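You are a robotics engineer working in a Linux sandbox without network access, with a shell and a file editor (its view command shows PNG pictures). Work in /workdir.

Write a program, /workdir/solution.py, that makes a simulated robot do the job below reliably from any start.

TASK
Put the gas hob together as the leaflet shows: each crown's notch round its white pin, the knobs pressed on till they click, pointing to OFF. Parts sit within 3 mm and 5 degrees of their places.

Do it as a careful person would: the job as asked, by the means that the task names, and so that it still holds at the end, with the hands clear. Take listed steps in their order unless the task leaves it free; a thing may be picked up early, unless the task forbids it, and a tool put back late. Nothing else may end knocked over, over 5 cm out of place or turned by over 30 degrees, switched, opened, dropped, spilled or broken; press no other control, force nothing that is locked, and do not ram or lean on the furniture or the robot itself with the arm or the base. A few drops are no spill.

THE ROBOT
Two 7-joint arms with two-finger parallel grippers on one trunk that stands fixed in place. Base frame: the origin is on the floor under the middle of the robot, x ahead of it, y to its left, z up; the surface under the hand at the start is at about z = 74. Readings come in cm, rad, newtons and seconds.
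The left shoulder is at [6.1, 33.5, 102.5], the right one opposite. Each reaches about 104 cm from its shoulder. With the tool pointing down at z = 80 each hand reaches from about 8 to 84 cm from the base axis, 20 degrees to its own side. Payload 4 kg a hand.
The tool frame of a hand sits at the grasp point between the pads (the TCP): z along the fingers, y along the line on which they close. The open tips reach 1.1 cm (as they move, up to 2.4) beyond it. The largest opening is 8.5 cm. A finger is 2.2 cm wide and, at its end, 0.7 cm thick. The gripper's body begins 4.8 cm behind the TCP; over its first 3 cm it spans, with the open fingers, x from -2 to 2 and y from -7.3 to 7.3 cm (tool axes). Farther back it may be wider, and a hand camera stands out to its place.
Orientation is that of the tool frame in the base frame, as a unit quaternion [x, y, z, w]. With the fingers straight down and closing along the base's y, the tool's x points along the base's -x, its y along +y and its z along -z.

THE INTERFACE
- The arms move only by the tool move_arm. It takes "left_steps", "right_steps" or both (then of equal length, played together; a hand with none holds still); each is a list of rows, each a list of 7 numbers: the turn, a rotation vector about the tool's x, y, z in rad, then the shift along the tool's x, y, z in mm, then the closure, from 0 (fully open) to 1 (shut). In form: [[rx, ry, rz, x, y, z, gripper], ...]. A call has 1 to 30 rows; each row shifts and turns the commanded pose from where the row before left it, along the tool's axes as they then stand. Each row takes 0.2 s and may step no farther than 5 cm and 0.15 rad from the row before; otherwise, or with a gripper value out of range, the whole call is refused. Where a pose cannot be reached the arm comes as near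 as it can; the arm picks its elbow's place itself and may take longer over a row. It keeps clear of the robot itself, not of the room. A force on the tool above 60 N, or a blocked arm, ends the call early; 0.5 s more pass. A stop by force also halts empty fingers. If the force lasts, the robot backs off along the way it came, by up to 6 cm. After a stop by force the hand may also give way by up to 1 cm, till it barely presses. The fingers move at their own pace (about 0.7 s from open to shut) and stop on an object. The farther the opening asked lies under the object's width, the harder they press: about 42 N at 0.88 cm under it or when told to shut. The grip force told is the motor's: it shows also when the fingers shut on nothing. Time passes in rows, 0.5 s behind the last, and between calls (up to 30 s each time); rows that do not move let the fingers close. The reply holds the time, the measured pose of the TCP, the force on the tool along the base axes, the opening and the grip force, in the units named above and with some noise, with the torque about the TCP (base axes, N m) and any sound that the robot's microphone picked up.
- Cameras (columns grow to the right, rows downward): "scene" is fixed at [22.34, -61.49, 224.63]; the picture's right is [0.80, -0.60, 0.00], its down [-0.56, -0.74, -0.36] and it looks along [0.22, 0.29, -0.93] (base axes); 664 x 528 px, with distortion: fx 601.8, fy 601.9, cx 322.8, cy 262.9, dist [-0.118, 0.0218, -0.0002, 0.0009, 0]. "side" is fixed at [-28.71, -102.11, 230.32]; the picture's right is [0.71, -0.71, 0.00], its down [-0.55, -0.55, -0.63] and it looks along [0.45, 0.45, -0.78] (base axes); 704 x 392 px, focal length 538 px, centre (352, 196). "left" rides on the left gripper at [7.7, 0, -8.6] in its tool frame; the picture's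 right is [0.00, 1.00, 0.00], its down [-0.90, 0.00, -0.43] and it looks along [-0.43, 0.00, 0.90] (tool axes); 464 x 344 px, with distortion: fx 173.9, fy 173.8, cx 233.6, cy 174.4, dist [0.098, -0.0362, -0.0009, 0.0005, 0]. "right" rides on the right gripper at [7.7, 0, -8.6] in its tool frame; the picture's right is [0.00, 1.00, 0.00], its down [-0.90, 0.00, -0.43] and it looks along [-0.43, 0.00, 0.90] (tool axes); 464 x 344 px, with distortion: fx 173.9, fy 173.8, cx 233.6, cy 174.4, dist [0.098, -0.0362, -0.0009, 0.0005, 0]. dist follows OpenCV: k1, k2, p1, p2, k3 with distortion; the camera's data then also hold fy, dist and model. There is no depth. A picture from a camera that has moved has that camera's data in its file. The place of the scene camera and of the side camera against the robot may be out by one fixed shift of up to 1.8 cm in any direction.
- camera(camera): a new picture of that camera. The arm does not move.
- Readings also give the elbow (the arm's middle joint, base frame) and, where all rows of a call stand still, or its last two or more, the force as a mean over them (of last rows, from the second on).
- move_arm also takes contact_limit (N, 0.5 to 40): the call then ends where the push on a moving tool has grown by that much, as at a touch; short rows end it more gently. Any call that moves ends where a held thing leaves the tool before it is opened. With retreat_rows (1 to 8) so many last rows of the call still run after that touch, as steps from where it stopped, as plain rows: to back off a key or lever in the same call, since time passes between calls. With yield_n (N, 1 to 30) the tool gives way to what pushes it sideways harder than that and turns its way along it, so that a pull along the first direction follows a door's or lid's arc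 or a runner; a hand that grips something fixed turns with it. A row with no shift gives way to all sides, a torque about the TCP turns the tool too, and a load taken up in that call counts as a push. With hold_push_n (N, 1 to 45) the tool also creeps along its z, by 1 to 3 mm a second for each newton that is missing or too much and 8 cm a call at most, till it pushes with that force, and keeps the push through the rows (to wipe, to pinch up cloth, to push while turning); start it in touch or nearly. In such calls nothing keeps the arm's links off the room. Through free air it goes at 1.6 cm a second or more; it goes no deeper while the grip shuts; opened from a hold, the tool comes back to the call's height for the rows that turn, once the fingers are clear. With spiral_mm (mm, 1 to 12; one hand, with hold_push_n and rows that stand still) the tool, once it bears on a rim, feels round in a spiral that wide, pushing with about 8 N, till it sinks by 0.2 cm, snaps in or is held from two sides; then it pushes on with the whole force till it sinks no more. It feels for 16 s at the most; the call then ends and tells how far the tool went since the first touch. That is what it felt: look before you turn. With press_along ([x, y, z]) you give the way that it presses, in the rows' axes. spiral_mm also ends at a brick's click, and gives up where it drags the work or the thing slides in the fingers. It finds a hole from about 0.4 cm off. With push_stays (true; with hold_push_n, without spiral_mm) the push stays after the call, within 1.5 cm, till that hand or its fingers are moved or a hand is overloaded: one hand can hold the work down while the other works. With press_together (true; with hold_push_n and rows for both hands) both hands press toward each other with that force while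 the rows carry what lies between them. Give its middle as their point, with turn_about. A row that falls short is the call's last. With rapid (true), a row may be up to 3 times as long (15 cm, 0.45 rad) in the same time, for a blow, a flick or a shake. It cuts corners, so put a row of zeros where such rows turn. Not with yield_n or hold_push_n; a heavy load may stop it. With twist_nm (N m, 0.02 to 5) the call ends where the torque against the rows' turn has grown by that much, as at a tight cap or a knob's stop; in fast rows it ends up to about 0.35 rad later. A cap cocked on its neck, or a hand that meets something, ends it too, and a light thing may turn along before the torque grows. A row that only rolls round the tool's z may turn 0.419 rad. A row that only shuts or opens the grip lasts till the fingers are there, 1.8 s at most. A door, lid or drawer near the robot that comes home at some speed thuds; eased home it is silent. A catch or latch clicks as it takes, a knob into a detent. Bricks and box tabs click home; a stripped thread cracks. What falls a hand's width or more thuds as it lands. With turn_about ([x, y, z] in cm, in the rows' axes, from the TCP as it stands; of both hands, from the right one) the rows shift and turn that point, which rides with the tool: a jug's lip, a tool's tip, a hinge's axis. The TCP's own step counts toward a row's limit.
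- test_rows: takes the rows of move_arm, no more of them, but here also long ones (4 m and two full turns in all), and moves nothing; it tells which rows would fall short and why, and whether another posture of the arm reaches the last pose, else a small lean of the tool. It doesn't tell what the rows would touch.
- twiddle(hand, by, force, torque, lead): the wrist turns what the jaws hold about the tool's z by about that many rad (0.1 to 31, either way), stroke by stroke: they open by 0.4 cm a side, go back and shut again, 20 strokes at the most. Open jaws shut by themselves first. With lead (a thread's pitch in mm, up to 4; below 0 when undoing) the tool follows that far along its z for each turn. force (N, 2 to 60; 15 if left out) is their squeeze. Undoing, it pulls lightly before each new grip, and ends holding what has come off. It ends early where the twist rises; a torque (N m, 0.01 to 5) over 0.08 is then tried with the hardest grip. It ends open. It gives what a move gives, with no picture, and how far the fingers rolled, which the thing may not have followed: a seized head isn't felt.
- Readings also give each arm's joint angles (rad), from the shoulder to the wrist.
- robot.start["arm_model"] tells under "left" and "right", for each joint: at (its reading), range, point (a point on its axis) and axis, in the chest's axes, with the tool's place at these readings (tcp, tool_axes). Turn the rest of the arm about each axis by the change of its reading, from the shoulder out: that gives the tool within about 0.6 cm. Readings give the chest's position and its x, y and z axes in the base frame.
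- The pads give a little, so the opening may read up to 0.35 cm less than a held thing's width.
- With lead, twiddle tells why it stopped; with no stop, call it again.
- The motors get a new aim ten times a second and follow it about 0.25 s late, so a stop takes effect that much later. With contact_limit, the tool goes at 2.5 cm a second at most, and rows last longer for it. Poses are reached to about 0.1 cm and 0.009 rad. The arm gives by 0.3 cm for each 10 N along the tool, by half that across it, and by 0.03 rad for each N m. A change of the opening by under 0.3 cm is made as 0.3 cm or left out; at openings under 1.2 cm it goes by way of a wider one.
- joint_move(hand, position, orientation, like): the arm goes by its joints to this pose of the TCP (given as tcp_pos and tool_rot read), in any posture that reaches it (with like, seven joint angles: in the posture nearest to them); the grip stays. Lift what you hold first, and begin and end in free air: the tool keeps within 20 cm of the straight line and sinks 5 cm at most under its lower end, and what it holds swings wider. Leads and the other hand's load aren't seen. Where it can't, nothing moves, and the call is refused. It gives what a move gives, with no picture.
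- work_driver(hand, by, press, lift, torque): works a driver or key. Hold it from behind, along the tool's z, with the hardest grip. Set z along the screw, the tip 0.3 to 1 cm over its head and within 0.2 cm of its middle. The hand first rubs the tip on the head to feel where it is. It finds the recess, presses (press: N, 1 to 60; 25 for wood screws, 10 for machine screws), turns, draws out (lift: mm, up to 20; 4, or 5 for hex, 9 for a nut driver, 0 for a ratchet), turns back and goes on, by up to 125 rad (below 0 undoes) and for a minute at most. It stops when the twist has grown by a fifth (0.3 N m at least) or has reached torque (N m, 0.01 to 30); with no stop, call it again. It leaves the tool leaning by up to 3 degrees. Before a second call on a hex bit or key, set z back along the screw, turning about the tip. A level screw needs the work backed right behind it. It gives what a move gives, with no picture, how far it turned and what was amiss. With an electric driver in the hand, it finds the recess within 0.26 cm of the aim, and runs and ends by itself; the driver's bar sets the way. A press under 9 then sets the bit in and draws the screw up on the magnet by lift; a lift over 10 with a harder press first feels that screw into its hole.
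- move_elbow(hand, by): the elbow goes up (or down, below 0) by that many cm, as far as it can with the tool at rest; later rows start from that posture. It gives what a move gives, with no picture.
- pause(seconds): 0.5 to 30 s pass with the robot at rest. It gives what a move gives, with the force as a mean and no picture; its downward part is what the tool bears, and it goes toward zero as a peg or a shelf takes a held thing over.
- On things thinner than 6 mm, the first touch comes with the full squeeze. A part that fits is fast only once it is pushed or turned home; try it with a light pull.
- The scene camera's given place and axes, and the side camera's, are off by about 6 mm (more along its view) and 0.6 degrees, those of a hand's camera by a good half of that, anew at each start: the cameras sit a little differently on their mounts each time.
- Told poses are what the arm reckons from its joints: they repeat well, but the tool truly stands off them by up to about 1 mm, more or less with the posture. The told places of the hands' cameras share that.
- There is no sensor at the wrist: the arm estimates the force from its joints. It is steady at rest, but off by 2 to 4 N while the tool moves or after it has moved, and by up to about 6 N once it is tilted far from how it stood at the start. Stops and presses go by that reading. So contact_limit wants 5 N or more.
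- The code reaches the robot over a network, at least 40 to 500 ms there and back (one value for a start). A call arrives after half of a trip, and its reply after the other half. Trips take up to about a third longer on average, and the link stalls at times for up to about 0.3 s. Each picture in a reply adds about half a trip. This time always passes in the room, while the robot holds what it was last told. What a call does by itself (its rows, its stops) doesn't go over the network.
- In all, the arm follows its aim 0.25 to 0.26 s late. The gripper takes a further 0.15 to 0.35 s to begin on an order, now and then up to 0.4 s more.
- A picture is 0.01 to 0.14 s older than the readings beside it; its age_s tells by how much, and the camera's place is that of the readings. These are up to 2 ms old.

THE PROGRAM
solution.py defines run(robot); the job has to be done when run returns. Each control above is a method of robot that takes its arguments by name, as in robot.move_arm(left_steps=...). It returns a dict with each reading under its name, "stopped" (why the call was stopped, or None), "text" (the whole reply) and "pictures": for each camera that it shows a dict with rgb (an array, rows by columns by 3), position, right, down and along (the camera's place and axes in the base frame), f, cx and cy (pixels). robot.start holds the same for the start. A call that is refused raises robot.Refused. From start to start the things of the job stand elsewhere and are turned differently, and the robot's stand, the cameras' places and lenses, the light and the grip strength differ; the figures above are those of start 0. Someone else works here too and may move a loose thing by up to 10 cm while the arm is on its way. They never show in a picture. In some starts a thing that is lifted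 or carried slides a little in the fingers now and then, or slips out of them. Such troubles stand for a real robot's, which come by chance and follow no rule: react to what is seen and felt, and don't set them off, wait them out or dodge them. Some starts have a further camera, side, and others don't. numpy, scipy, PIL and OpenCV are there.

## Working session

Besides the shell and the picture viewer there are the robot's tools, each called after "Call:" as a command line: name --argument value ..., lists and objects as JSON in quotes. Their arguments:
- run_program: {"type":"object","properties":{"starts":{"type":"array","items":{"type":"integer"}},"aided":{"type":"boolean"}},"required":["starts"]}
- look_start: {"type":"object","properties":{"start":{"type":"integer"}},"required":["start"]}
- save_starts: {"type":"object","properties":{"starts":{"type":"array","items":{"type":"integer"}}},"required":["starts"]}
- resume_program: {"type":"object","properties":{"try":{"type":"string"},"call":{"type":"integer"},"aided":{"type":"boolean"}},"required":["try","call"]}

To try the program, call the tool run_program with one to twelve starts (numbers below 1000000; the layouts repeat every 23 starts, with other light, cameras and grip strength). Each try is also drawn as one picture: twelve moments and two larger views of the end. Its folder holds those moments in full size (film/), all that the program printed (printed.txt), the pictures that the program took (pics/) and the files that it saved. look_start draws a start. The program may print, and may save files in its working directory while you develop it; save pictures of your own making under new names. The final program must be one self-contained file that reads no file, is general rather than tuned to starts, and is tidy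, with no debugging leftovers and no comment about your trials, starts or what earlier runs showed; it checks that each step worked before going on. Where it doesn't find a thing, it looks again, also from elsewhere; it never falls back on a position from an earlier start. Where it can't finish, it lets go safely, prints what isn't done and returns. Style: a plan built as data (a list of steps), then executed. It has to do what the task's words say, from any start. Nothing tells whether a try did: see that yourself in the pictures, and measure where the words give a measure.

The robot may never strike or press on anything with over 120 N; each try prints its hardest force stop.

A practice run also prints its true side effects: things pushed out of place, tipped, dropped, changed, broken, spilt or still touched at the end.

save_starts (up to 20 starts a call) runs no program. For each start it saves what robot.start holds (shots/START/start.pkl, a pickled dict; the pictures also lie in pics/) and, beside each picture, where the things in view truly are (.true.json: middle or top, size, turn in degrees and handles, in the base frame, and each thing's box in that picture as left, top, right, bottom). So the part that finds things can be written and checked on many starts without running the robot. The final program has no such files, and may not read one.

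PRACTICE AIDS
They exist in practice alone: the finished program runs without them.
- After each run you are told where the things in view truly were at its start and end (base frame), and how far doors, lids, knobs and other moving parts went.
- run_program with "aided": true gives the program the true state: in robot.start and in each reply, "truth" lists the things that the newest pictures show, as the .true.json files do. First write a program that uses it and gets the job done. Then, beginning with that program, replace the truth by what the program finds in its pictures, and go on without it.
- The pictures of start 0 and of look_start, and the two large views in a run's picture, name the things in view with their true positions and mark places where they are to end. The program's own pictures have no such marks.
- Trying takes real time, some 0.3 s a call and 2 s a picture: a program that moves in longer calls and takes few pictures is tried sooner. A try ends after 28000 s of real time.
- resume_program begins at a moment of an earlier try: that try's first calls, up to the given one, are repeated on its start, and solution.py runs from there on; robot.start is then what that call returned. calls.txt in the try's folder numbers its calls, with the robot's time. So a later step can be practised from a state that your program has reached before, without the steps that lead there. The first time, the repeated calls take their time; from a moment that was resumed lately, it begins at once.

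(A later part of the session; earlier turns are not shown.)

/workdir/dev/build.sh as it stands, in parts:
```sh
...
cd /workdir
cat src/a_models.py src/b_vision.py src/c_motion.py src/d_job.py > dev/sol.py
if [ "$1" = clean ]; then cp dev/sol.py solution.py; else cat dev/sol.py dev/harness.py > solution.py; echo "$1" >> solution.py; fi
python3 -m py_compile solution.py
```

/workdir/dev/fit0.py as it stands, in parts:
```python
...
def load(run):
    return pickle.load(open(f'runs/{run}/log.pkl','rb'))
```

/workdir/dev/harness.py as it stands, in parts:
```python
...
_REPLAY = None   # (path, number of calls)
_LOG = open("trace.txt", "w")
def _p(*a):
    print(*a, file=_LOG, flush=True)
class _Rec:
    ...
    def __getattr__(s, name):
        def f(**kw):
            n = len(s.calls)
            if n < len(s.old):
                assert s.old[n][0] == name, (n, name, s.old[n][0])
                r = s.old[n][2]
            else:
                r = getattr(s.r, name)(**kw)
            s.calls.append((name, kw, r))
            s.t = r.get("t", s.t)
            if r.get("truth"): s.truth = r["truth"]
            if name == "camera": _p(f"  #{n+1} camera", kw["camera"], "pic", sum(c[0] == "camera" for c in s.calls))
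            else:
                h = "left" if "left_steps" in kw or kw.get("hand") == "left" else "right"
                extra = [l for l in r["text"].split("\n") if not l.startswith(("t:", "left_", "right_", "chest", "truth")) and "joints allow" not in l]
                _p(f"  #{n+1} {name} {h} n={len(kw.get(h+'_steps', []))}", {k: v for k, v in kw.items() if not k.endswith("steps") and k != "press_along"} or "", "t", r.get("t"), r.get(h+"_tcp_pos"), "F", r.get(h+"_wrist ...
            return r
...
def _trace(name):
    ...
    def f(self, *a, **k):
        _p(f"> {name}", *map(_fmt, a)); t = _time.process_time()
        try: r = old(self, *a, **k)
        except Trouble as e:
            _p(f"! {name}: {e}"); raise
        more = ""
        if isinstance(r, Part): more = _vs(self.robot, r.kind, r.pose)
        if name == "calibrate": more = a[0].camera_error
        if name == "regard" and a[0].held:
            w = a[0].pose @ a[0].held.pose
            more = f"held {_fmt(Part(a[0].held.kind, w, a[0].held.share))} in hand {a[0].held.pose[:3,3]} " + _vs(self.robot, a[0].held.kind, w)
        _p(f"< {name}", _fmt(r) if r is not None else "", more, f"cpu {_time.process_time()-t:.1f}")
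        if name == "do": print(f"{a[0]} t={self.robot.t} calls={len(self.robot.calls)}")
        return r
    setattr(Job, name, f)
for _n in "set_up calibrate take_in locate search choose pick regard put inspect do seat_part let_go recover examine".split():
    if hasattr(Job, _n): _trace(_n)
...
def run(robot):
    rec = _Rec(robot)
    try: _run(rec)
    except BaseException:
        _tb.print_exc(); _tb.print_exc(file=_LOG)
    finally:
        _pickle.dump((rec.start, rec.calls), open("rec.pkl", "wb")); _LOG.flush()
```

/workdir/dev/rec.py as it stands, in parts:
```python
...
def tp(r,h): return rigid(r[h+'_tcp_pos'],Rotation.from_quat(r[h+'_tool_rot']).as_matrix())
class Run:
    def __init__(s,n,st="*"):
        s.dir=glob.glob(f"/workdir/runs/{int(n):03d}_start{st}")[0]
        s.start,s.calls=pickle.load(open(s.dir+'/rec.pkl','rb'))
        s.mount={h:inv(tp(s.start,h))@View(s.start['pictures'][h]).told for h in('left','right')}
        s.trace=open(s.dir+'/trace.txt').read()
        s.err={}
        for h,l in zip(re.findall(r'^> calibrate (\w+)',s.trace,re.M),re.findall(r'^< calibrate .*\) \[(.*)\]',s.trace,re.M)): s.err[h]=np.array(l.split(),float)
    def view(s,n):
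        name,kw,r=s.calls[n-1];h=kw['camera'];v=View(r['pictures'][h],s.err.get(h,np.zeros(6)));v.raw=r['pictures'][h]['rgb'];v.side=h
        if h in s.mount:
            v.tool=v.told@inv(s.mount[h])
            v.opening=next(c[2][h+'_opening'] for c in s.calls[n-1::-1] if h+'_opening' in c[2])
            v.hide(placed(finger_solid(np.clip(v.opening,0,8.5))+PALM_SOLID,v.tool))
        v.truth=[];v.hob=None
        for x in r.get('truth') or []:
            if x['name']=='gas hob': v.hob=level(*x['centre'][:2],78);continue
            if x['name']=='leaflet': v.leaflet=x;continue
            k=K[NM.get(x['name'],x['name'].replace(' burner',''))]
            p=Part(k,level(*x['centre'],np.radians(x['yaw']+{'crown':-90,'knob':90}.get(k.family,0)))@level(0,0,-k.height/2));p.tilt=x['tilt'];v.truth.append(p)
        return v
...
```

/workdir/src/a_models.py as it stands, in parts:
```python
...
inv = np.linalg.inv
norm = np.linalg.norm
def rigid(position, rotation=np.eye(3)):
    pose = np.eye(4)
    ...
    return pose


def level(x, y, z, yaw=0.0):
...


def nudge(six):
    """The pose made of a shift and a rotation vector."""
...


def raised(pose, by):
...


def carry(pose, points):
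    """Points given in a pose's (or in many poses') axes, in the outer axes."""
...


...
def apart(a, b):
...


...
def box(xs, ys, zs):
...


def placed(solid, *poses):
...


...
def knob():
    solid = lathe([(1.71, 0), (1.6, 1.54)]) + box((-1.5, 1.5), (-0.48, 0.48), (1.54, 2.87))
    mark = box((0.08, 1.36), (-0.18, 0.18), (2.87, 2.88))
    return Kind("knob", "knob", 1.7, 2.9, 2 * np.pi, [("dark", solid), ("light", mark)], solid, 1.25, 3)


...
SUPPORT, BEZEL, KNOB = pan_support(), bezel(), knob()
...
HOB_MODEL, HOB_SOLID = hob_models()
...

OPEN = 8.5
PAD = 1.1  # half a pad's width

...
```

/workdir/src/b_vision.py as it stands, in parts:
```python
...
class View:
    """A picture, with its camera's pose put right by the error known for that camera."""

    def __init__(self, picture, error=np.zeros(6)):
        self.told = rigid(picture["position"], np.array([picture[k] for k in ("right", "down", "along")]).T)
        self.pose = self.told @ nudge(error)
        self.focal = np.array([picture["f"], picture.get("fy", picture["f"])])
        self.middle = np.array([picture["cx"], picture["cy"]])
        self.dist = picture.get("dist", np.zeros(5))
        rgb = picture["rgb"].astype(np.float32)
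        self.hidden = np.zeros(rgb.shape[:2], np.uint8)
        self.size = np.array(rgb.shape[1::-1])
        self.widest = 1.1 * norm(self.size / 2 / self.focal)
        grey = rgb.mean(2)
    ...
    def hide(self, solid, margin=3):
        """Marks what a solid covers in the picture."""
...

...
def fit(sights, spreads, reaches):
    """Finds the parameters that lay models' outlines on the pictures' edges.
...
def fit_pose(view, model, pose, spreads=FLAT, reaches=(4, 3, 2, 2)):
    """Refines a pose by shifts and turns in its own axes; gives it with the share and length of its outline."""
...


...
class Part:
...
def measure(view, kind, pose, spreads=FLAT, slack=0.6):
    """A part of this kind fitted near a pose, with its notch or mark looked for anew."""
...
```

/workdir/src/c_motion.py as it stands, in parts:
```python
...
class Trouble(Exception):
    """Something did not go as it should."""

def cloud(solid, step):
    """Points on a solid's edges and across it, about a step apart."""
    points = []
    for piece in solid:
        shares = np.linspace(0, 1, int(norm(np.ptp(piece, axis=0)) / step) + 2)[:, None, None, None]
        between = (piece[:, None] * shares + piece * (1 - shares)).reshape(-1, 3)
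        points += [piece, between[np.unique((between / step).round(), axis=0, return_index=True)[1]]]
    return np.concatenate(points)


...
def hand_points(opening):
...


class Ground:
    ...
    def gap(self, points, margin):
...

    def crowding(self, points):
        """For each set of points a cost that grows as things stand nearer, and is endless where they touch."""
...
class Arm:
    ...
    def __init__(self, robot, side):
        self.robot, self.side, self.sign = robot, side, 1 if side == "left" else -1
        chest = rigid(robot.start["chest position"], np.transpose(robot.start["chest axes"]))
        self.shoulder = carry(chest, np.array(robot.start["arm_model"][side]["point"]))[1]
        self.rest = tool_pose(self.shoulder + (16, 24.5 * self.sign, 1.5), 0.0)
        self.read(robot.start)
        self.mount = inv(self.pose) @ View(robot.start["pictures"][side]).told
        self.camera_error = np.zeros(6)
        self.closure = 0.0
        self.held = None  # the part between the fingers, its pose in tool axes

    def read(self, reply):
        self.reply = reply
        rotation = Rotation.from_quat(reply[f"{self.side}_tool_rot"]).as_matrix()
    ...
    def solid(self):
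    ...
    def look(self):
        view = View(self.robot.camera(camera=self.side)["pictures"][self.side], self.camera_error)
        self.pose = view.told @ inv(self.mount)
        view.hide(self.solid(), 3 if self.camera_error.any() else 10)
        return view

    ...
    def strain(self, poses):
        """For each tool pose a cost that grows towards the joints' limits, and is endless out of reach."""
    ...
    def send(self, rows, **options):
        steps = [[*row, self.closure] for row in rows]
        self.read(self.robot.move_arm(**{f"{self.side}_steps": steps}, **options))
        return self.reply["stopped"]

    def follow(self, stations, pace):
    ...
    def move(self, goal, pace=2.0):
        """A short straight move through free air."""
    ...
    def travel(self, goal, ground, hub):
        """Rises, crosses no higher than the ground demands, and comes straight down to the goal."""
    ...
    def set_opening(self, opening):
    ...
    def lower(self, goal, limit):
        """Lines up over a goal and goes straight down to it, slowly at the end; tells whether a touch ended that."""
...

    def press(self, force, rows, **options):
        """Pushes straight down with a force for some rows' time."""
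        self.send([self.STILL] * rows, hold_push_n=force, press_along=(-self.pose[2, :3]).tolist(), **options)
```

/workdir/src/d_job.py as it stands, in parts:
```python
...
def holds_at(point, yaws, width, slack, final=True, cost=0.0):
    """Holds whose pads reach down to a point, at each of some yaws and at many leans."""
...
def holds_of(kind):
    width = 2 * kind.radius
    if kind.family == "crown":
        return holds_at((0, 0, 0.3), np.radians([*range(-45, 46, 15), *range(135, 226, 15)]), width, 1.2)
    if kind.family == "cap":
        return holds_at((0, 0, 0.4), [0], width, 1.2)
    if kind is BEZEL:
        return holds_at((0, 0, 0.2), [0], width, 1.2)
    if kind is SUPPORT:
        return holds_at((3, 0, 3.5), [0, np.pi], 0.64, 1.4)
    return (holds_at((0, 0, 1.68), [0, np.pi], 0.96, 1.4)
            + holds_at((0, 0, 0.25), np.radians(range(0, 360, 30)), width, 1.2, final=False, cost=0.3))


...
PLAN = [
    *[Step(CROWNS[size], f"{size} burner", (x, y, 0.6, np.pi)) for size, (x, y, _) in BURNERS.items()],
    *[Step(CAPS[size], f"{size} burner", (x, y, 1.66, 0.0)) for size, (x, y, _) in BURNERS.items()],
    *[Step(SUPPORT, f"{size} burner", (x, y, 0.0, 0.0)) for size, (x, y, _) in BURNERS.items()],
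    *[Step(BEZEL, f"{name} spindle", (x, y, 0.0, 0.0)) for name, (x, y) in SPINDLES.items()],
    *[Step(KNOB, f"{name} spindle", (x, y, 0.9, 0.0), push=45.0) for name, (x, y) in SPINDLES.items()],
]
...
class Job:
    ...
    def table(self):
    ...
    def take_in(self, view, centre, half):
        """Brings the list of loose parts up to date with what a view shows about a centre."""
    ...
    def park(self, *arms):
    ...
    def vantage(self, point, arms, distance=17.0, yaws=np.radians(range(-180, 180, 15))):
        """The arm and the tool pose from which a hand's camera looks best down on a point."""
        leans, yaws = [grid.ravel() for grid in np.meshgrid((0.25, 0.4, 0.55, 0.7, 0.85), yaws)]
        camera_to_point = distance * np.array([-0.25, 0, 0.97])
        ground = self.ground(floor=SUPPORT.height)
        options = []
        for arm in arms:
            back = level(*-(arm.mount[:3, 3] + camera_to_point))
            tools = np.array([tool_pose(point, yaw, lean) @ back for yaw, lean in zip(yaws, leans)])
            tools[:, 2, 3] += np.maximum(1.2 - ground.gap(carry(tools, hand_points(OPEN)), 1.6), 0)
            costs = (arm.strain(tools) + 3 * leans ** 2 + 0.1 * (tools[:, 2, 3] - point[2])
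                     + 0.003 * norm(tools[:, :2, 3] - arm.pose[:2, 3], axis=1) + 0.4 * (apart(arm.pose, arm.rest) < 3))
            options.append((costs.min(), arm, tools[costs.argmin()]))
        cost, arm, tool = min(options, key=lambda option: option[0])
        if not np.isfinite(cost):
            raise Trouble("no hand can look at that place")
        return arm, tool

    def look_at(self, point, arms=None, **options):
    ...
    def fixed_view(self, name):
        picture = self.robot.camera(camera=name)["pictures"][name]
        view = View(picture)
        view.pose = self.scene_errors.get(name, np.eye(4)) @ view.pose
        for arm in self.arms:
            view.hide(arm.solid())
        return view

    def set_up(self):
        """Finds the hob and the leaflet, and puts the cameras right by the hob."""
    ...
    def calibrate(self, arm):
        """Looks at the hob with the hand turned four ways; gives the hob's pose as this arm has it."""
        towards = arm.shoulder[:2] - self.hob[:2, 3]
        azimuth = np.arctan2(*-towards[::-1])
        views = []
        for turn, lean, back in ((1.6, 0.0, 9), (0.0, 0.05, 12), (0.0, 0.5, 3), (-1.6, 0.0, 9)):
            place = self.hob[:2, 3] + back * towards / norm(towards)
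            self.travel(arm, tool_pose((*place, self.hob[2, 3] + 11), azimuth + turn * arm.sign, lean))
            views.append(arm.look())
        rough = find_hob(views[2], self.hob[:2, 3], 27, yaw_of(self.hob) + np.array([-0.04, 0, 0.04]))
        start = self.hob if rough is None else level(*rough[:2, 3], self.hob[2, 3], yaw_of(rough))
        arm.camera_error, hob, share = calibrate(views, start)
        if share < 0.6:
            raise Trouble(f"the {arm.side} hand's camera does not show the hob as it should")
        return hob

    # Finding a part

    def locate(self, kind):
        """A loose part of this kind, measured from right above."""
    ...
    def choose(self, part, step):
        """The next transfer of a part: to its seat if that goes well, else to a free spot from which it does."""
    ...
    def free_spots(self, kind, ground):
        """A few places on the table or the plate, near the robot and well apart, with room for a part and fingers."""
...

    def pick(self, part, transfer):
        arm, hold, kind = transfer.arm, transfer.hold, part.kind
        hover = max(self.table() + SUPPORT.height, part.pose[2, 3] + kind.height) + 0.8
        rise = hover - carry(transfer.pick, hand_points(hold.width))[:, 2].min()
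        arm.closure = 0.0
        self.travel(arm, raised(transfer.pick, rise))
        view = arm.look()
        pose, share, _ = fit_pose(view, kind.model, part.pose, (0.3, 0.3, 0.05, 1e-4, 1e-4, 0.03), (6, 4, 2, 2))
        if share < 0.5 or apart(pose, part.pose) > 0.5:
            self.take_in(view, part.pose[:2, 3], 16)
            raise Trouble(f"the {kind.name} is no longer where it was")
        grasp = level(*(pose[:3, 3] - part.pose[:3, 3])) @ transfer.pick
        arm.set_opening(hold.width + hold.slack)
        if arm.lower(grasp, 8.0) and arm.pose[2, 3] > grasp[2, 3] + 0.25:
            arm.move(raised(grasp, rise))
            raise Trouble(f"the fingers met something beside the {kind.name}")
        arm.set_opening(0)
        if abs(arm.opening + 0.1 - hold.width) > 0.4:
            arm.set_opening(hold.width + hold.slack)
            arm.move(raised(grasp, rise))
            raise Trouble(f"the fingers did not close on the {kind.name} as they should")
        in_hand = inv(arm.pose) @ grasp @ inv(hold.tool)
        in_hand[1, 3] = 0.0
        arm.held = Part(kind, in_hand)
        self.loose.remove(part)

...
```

```bash
cd /workdir; python3 - <<'E'
s=open('src/a_models.py').read()
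s=s.replace("box((-1.5, 1.5), (-0.48, 0.48), (1.54, 2.87))","box((-1.5, 1.5), (-0.55, 0.55), (1.54, 2.87))")
s=s.replace('''OPEN = 8.5
''','''CAMERA_MOUNT = rigid((7.69, 0, -8.59), [[0, -0.9025, -0.4307], [1, 0, 0], [0, -0.4307, 0.9025]])
OPEN = 8.5
''')
open('src/a_models.py','w').write(s)
s=open('src/b_vision.py').read()
s=s.replace('''    """A picture, with its camera's pose put right by the error known for that camera."""

    def __init__(self, picture, error=np.zeros(6)):
        self.told = rigid(picture["position"], np.array([picture[k] for k in ("right", "down", "along")]).T)
''','''    """A picture, its camera's told pose put right by a frame in the room and by an error in its own axes."""

    def __init__(self, picture, frame=np.eye(4), error=np.zeros(6)):
        axes = Rotation.from_matrix(np.transpose([picture[k] for k in ("right", "down", "along")]))
        self.told = frame @ rigid(picture["position"], axes.as_matrix())
''')
open('src/b_vision.py','w').write(s)
s=open('src/c_motion.py').read()
s=s.replace('''        self.mount = inv(self.pose) @ View(robot.start["pictures"][side]).told
        self.camera_error = np.zeros(6)
''','''        self.camera_frame, self.camera_error = np.eye(4), np.zeros(6)
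''')
s=s.replace('''        self.held = None  # the part between the fingers, its pose in tool axes
''','''        self.held = None  # the part between the fingers, its pose in tool axes
        self.hold = None
        self.clicked = False
''')
s=s.replace('''        view = View(self.robot.camera(camera=self.side)["pictures"][self.side], self.camera_error)
        self.pose = view.told @ inv(self.mount)
''','''        view = View(self.robot.camera(camera=self.side)["pictures"][self.side], self.camera_frame, self.camera_error)
        if self.camera_error.any():
            self.pose = view.told @ inv(CAMERA_MOUNT)
''')
s=s.replace('''        return self.reply["stopped"]
''','''        self.clicked |= any(sound in str(self.reply.get("heard")) for sound in ("snap", "click"))
        if self.held and self.closure == 1 and self.opening < self.hold.width - 0.45 or "left the tool" in self.reply["text"]:
            raise Slipped(f"the {self.held.kind.name} has slipped out of the fingers")
        return self.reply["stopped"]
''')
s=s.replace('''def cloud(''','''class Slipped(Trouble):
    """A held part has left the fingers."""


def cloud(''',1)
a=s.index('    def press(')
s=s[:a]+'''    def press(self, force):
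        """Pushes slowly straight down till the push has grown by a force."""
        self.send([[0, 0, 0, *(-2 * self.pose[2, :3])]] * 22, contact_limit=force)
'''
open('src/c_motion.py','w').write(s)

s=open('src/d_job.py').read()
s=s.replace("holds_at((0, 0, 1.68), [0, np.pi], 0.96, 1.4)","holds_at((0, 0, 1.68), [0, np.pi], 1.2, 1.4)")
s=s.replace("(x, y, 0.9, 0.0), push=45.0","(x, y, 0.95, 0.0), push=40.0")
s=s.replace("arm.mount[:3, 3]","CAMERA_MOUNT[:3, 3]")
s=s.replace('''        picture = self.robot.camera(camera=name)["pictures"][name]
        view = View(picture)
        view.pose = self.scene_errors.get(name, np.eye(4)) @ view.pose
''','''        view = View(self.robot.camera(camera=name)["pictures"][name], self.scene_errors.get(name, np.eye(4)))
''')
s=s.replace('''        views = []
''','''        views, shifts = [], []
''').replace('''            views.append(arm.look())
''','''            views.append(arm.look())
            shifts.append((arm.pose @ CAMERA_MOUNT - views[-1].told)[:3, 3])
''').replace('''camera does not show the hob as it should")
        return hob
''','''camera does not show the hob as it should")
        arm.camera_frame = rigid(np.mean(shifts, axis=0))
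        return arm.camera_frame @ hob
''')
a=s.index('    def pick(')
s=s[:a]+'''    def headroom(self, tool, opening):
        """How far above a pose the hand, opened or not, is clear of everything that may lie about."""
        points = np.concatenate([hand_points(opening), hand_points(OPEN)])
        return max(0.8 - self.ground(floor=SUPPORT.height).gap(carry(tool, points), 0.8), 1.0)

    def pick(self, part, transfer):
        arm, hold, kind = transfer.arm, transfer.hold, part.kind
        arm.closure, arm.hold = 0.0, hold
        self.travel(arm, raised(transfer.pick, self.headroom(transfer.pick, hold.width)))
        view = arm.look()
        pose, share, _ = fit_pose(view, kind.model, part.pose, (0.3, 0.3, 0.02, 1e-4, 1e-4, 0.03), (6, 4, 2, 2))
        if share < 0.4 or apart(pose, part.pose) > 0.5:
            self.take_in(view, part.pose[:2, 3], 16)
            raise Trouble(f"the {kind.name} is no longer where it was")
        grasp = rigid(pose[:3, 3] - part.pose[:3, 3]) @ transfer.pick
        arm.set_opening(hold.width + hold.slack)
        if arm.lower(grasp, 8.0) and arm.pose[2, 3] > grasp[2, 3] + 0.25:
            raise Trouble(f"the fingers met something beside the {kind.name}")
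        arm.set_opening(0)
        if abs(arm.opening + 0.05 - hold.width) > 0.35:
            raise Trouble(f"the fingers did not close on the {kind.name} as they should")
        in_hand = inv(arm.pose) @ grasp @ inv(hold.tool)
        in_hand[1, 3] = 0.0
        arm.held = Part(kind, in_hand)
        self.loose.remove(part)

    def regard(self, arm):
        """Measures the held part in the fingers; gives the hob's pose as the same picture has it."""
        view = arm.look()
        kind = arm.held.kind
        to_camera = inv(view.pose) @ arm.pose
        params, share, length = fit([(view, kind.model, lambda p: to_camera @ nudge(p) @ arm.held.pose)],
                                    (0.3, 0.05, 0.2, 0.005, 0.05, 0.01), (8, 5, 3, 2, 2))
        arm.held.share = share
        if kind.family != "cap":
            arm.held.pose = nudge(params) @ arm.held.pose
        view.hide(placed(arm.held.solid(), arm.pose))
        for part in self.seated.values():
            view.hide(part.solid())
        hob, share, length = fit_pose(view, HOB_MODEL, self.hob, (0.1, 0.1, 0.03, 1e-4, 1e-4, 0.002), (3, 2, 2))
        return hob if share > 0.5 else self.hob

    def seat_part(self, arm, goal, step):
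        """Brings the held part over its seat, lowers it in by touch, and presses it home if it has to click."""
        kind, on_hob = step.kind, inv(self.hob) @ goal
        self.travel(arm, raised(goal @ inv(arm.held.pose), kind.entry + 0.7))
        arm.clicked = False
        for _ in range(2):
            tool = self.regard(arm) @ on_hob @ inv(arm.held.pose)
            arm.lower(raised(tool, -0.3), 6.0)
            if arm.pose[2, 3] < tool[2, 3] + 0.3:
                break
            arm.move(raised(tool, kind.entry + 0.7))
        else:
            raise Trouble(f"the {kind.name} does not go down into its seat")
        if step.push and not arm.clicked:
            arm.press(step.push)
            if not arm.clicked:
                raise Trouble(f"the {kind.name} has not clicked")
        return self.let_go(arm)

    def set_down(self, arm, goal):
        tool = goal @ inv(arm.held.pose)
        self.travel(arm, raised(tool, 1.5))
        arm.lower(raised(tool, -0.8), 6.0)
        return self.let_go(arm)

    def let_go(self, arm):
        """Opens the fingers a little and rises clear; gives the part that they held."""
        part = arm.held and Part(arm.held.kind, arm.pose @ arm.held.pose)
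        if part:
            self.loose.append(part)
        arm.held = None
        arm.set_opening(arm.hold.width + arm.hold.slack)
        arm.move(raised(arm.pose, self.headroom(arm.pose, arm.hold.width)))
        return part

    def put_aside(self, arm):
        """Sets the held part down on the free spot that is easiest to reach."""
        kind, ground = arm.held.kind, self.ground()
        goals = np.array([level(*spot, yaw) for spot in self.free_spots(kind, ground) for yaw in np.radians(range(0, 360, 15))])
        tools = goals @ inv(arm.held.pose)
        costs = (arm.strain(tools) + arm.strain(raised(tools, 8)) + 0.02 * norm(tools[:, :2, 3] - arm.pose[:2, 3], axis=1)
                 + ground.crowding(carry(tools, hand_points(arm.hold.width + arm.hold.slack))))
        self.set_down(arm, goals[costs.argmin()])

    def recover(self, arm, slipped):
        if arm.held and not slipped:
            try:
                return self.put_aside(arm)
            except Slipped:
                pass
        if arm.closure > 0:
            part = self.let_go(arm)
            if part:
                x, y = part.pose[:2, 3]
                part.pose = level(x, y, self.hob[2, 3] if self.on_hob(x, y) else self.table())

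    def inspect(self, step, arm):
        seat = self.seat(step)
        view = self.look_at(seat[:3, 3] + (0, 0, step.kind.height), [arm], distance=20.0 if step.kind is SUPPORT else 16.0)
        return measure(view, step.kind, seat, (0.3, 0.3, 0.1, 0.03, 0.03, 0.1))

    def do(self, step):
        for _ in range(8):
            try:
                part = self.locate(step.kind)
                transfer = self.choose(part, step)
                self.pick(part, transfer)
                if not transfer.final:
                    self.set_down(transfer.arm, transfer.goal)
                    continue
                part = self.seat_part(transfer.arm, transfer.goal, step)
                self.inspect(step, transfer.arm)
                self.loose.remove(part)
                self.seated[step] = Part(step.kind, self.seat(step))
                return
            except Trouble as trouble:
                print(f"{step}: {trouble}")
                for arm in self.arms:
                    self.recover(arm, isinstance(trouble, Slipped))
        raise Trouble(f"the {step} could not be done")


def run(robot):
    job = Job(robot)
    try:
        job.set_up()
        for step in PLAN:
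            job.do(step)
    except Trouble as trouble:
        print(f"Stopped: {trouble}.")
    job.park(*job.arms)
'''
open('src/d_job.py','w').write(s)
s=open('dev/harness.py').read()
s=s.replace('''        if name == "do": print(f"{a[0]} t={self.robot.t} calls={len(self.robot.calls)}")
''','''        if name == "do": _p(f"done {a[0]} t={self.robot.t} calls={len(self.robot.calls)}")
''')
s=s.replace('''        _p(f"> {name}", *map(_fmt, a)); t = _time.process_time()
''','''        _p(f"> {name}", *map(_fmt, a)); t = _time.process_time()
        if name == "regard": _NOTES.append(("regard", len(self.robot.calls) + 1, a[0].held.kind.name, a[0].held.pose.copy(), a[0].hold.width))
''')
s=s.replace('''        if name == "calibrate": more = a[0].camera_error
''','''        if name == "calibrate": more = a[0].camera_error; _NOTES.append(("calibrate", a[0].side, a[0].camera_frame, a[0].camera_error))
''')
s=s.replace('''_LOG = open(''','''_NOTES = []
_LOG = open(''')
s=s.replace('''_LOG.flush()''','''_pickle.dump(_NOTES, open("notes.pkl", "wb")); _LOG.flush()''')
s=s.replace('''r["stopped"] or "", " | ".join(extra)[:300])''','''" | ".join(extra).replace("the force on the tool changed by as much as was asked; the commanded pose now lies on the row's line, as far along as the tool got", "TOUCH")[:300])''')
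s=s.replace("seat_part let_go recover examine","seat_part let_go recover examine set_down put_aside")
open('dev/harness.py','w').write(s)
s=open('dev/rec.py').read()
s=s.replace('''        s.mount={h:inv(tp(s.start,h))@View(s.start['pictures'][h]).told for h in('left','right')}
''','''        s.mount={h:CAMERA_MOUNT for h in('left','right')};s.notes=pickle.load(open(s.dir+'/notes.pkl','rb'))
''')
a=s.index('        s.err={}');b=s.index('    def view')
s=s[:a]+'''        s.err={n[1]:n[2:] for n in s.notes if n[0]=='calibrate'}
'''+s[b:]
s=s.replace("s.err.get(h,np.zeros(6))","*s.err.get(h,())")
open('dev/rec.py','w').write(s)
E
dev/build.sh
```

```text
(no output)
```

Call:
run_program --starts '[0,1,2,3]' --aided true

```text
start 0: the program ran to its end; ended at 597 s after 273 calls; force stops 0; side effects: none; picture: runs/009_start0/film.png
truly, at the start (base frame, cm): small burner crown middle [49.3, 34.1, 74.8], turned 110.0 degrees; small burner cap middle [55.5, -72.1, 74.7], turned -122.0 degrees; pan support middle [62.6, 10.8, 76.3], turned -78.0 degrees; medium burner crown middle [59.0, 27.3, 74.8], turned -58.0 degrees; medium burner cap middle [67.5, -68.8, 74.7], turned 140.0 degrees; pan support middle [79.3, 11.3, 76.3], turned 0.0 degrees; large burner crown middle [68.2, 24.3, 74.8], turned 153.0 degrees; large burner cap middle [69.2, -45.5, 74.7], turned 32.0 degrees; pan support middle [86.6, -54.4, 76.3], turned 124.0 degrees; knob bezel middle [55.2, -43.0, 74.4], turned -25.0 degrees; knob bezel middle [87.2, -32.6, 74.4], turned -95.0 degrees; knob bezel middle [47.8, 13.1, 74.4], turned -86.0 degrees; hob knob middle [50.0, -59.8, 75.4], turned -85.0 degrees; hob knob middle [63.8, -57.4, 75.4], turned -35.0 degrees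; hob knob middle [61.1, -50.2, 75.4], turned 156.0 degrees; gas hob middle [65.0, -20.0, 77.0], turned -90.0 degrees
truly, at the end (base frame, cm): small burner crown middle [57.3, -11.5, 79.4], turned -95.0 degrees; small burner cap middle [57.3, -11.5, 80.3], turned -61.0 degrees; pan support middle [57.2, -11.5, 80.3], turned -90.0 degrees; medium burner crown middle [73.1, -11.5, 79.4], turned -90.0 degrees; medium burner cap middle [73.1, -11.5, 80.3], turned -176.0 degrees; pan support middle [73.0, -11.5, 80.3], turned 0.0 degrees; large burner crown middle [73.1, -28.5, 79.4], turned -89.0 degrees; large burner cap middle [73.1, -28.5, 80.3], turned 47.0 degrees; pan support middle [73.0, -28.5, 80.3], turned 180.0 degrees; knob bezel middle [55.1, -34.0, 78.4], turned -9.0 degrees; knob bezel middle [58.8, -28.9, 78.4], turned -112.0 degrees; knob bezel middle [55.1, -23.6, 78.4], turned -120.0 degrees; hob knob middle [55.0, -34.0, 80.4], turned -90.0 degrees; hob knob middle [58.8, -28.8, 80.4], turned -90.0 degrees; hob knob middle [55.0, -23.6, 80.4], turned -90.0 degrees
large crown on the large burner: the large crown has slipped out of the fingers
pan support on the small burner: the pan support has slipped out of the fingers

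start 1: the program ran to its end; ended at 571 s after 276 calls; force stops 0; side effects: none; picture: runs/009_start1/film.png
truly, at the start (base frame, cm): small burner crown middle [49.9, 27.9, 74.8], turned 93.0 degrees; small burner cap middle [52.0, -55.4, 74.7], turned 160.0 degrees; pan support middle [56.8, 16.2, 76.3], turned -86.0 degrees; medium burner crown middle [59.7, 31.8, 74.8], turned 159.0 degrees; medium burner cap middle [53.6, -41.9, 74.7], turned -164.0 degrees; pan support middle [72.5, 18.5, 76.3], turned -94.0 degrees; large burner crown middle [87.5, 42.0, 74.8], turned 55.0 degrees; large burner cap middle [61.8, -49.1, 74.7], turned 6.0 degrees; pan support middle [77.1, -41.5, 76.3], turned 158.0 degrees; knob bezel middle [53.6, -34.8, 74.4], turned -8.0 degrees; knob bezel middle [62.8, -59.4, 74.4], turned 26.0 degrees; knob bezel middle [97.9, 18.5, 74.4], turned 18.0 degrees; hob knob middle [61.0, -33.1, 75.4], turned -165.0 degrees; hob knob middle [46.2, -36.7, 75.4], turned 13.0 degrees; hob knob middle [69.7, -65.0, 75.4], turned -95.0 degrees; gas hob middle [65.0, -10.0, 77.0], turned -90.0 degrees
truly, at the end (base frame, cm): small burner crown middle [57.2, -1.5, 79.4], turned -94.0 degrees; small burner cap middle [57.2, -1.5, 80.3], turned -138.0 degrees; pan support middle [57.2, -1.5, 80.3], turned -90.0 degrees; medium burner crown middle [73.1, -1.5, 79.4], turned -85.0 degrees; medium burner cap middle [73.1, -1.4, 80.3], turned -145.0 degrees; pan support middle [73.1, -1.5, 80.3], turned -90.0 degrees; large burner crown middle [73.1, -18.5, 79.4], turned -88.0 degrees; large burner cap middle [73.1, -18.5, 80.3], turned 36.0 degrees; pan support middle [73.1, -18.5, 80.3], turned 180.0 degrees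; knob bezel middle [58.9, -18.8, 78.4], turned 26.0 degrees; knob bezel middle [55.1, -24.0, 78.4], turned 49.0 degrees; knob bezel middle [55.0, -13.5, 78.4], turned -14.0 degrees; hob knob middle [55.0, -13.6, 80.4], turned -90.0 degrees; hob knob middle [58.8, -18.8, 80.4], turned -90.0 degrees; hob knob middle [55.0, -24.0, 80.4], turned -90.0 degrees
knob on the right spindle: the knob does not go down into its seat

start 2: the program ran to its end; ended at 584 s after 270 calls; force stops 0; side effects: none; picture: runs/009_start2/film.png
truly, at the start (base frame, cm): small burner crown middle [81.6, 43.2, 74.8], turned 160.0 degrees; small burner cap middle [52.4, -56.8, 74.7], turned 168.0 degrees; pan support middle [53.0, 22.2, 76.3], turned -90.0 degrees; medium burner crown middle [64.8, 46.8, 74.8], turned -157.0 degrees; medium burner cap middle [78.6, -57.7, 74.7], turned 66.0 degrees; pan support middle [72.1, 22.6, 76.3], turned -73.0 degrees; large burner crown middle [45.9, 36.4, 74.8], turned 33.0 degrees; large burner cap middle [70.6, -47.5, 74.7], turned -121.0 degrees; pan support middle [78.9, -33.2, 76.3], turned -111.0 degrees; knob bezel middle [53.2, -30.7, 74.4], turned -107.0 degrees; knob bezel middle [60.8, -29.6, 74.4], turned -26.0 degrees; knob bezel middle [58.3, 36.0, 74.4], turned -129.0 degrees; hob knob middle [54.0, -46.8, 75.4], turned -34.0 degrees; hob knob middle [69.3, -55.8, 75.4], turned -63.0 degrees; hob knob middle [60.0, -43.6, 75.4], turned 100.0 degrees; gas hob middle [65.0, -5.0, 77.0], turned -90.0 degrees
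truly, at the end (base frame, cm): small burner crown middle [57.2, 3.5, 79.4], turned -90.0 degrees; small burner cap middle [57.3, 3.5, 80.3], turned -132.0 degrees; pan support middle [57.3, 3.6, 80.3], turned -90.0 degrees; medium burner crown middle [73.0, 3.5, 79.4], turned -88.0 degrees; medium burner cap middle [73.0, 3.5, 80.3], turned 111.0 degrees; pan support middle [73.0, 3.5, 80.3], turned -90.0 degrees; large burner crown middle [73.1, -13.5, 79.4], turned -90.0 degrees; large burner cap middle [73.1, -13.5, 80.3], turned -90.0 degrees; pan support middle [73.0, -13.5, 80.3], turned -90.0 degrees; knob bezel middle [55.0, -19.0, 78.4], turned -92.0 degrees; knob bezel middle [58.9, -13.8, 78.4], turned 4.0 degrees; knob bezel middle [55.1, -8.7, 78.4], turned -175.0 degrees; hob knob middle [58.8, -13.8, 80.4], turned -90.0 degrees; hob knob middle [55.0, -19.0, 80.4], turned -90.0 degrees; hob knob middle [55.0, -8.6, 80.4], turned -90.0 degrees

start 3: the program ran to its end; ended at 477 s after 177 calls; force stops 0; side effects: none; picture: runs/009_start3/film.png
truly, at the start (base frame, cm): small burner crown middle [67.5, 36.9, 74.8], turned -7.0 degrees; small burner cap middle [62.2, -56.4, 74.7], turned 29.0 degrees; pan support middle [53.8, 20.4, 76.3], turned -180.0 degrees; medium burner crown middle [76.5, 30.1, 74.8], turned 29.0 degrees; medium burner cap middle [85.4, -59.9, 74.7], turned 73.0 degrees; pan support middle [73.0, 16.6, 76.3], turned 81.0 degrees; large burner crown middle [61.2, 45.1, 74.8], turned 150.0 degrees; large burner cap middle [63.9, -64.9, 74.7], turned -15.0 degrees; pan support middle [86.1, -42.8, 76.3], turned 72.0 degrees; knob bezel middle [54.2, -35.8, 74.4], turned 42.0 degrees; knob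 bezel middle [49.9, -43.4, 74.4], turned 172.0 degrees; knob bezel middle [56.6, 34.8, 74.4], turned -171.0 degrees; hob knob middle [61.3, -48.8, 75.4], turned 167.0 degrees; hob knob middle [55.4, -56.4, 75.4], turned -168.0 degrees; hob knob middle [65.9, -39.8, 75.4], turned -17.0 degrees; gas hob middle [65.0, -10.0, 77.0], turned -90.0 degrees
truly, at the end (base frame, cm): small burner crown middle [57.2, -1.5, 79.4], turned -90.0 degrees; small burner cap middle [62.2, -56.4, 74.7], turned 29.0 degrees; pan support middle [53.8, 20.4, 76.3], turned -180.0 degrees; medium burner crown middle [73.0, -1.5, 79.4], turned -90.0 degrees; medium burner cap middle [85.4, -59.9, 74.7], turned 73.0 degrees; pan support middle [73.0, 16.6, 76.3], turned 81.0 degrees; large burner crown middle [60.3, 13.9, 76.4], turned 5.0 degrees; large burner cap middle [63.9, -64.9, 74.7], turned -15.0 degrees; pan support middle [86.1, -42.8, 76.3], turned 72.0 degrees; knob bezel middle [54.2, -35.8, 74.4], turned 42.0 degrees; knob bezel middle [49.9, -43.4, 74.4], turned 172.0 degrees; knob bezel middle [56.6, 34.8, 74.4], turned -171.0 degrees; hob knob middle [61.3, -48.8, 75.4], turned 167.0 degrees; hob knob middle [55.4, -56.4, 75.4], turned -168.0 degrees; hob knob middle [65.9, -39.8, 75.4], turned -17.0 degrees
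large crown on the large burner: no large crown is to be found
large crown on the large burner: no large crown is to be found
large crown on the large burner: no large crown is to be found
large crown on the large burner: no large crown is to be found
large crown on the large burner: no large crown is to be found
large crown on the large burner: no large crown is to be found
large crown on the large burner: no large crown is to be found
Stopped: the large crown on the large burner could not be done.
```

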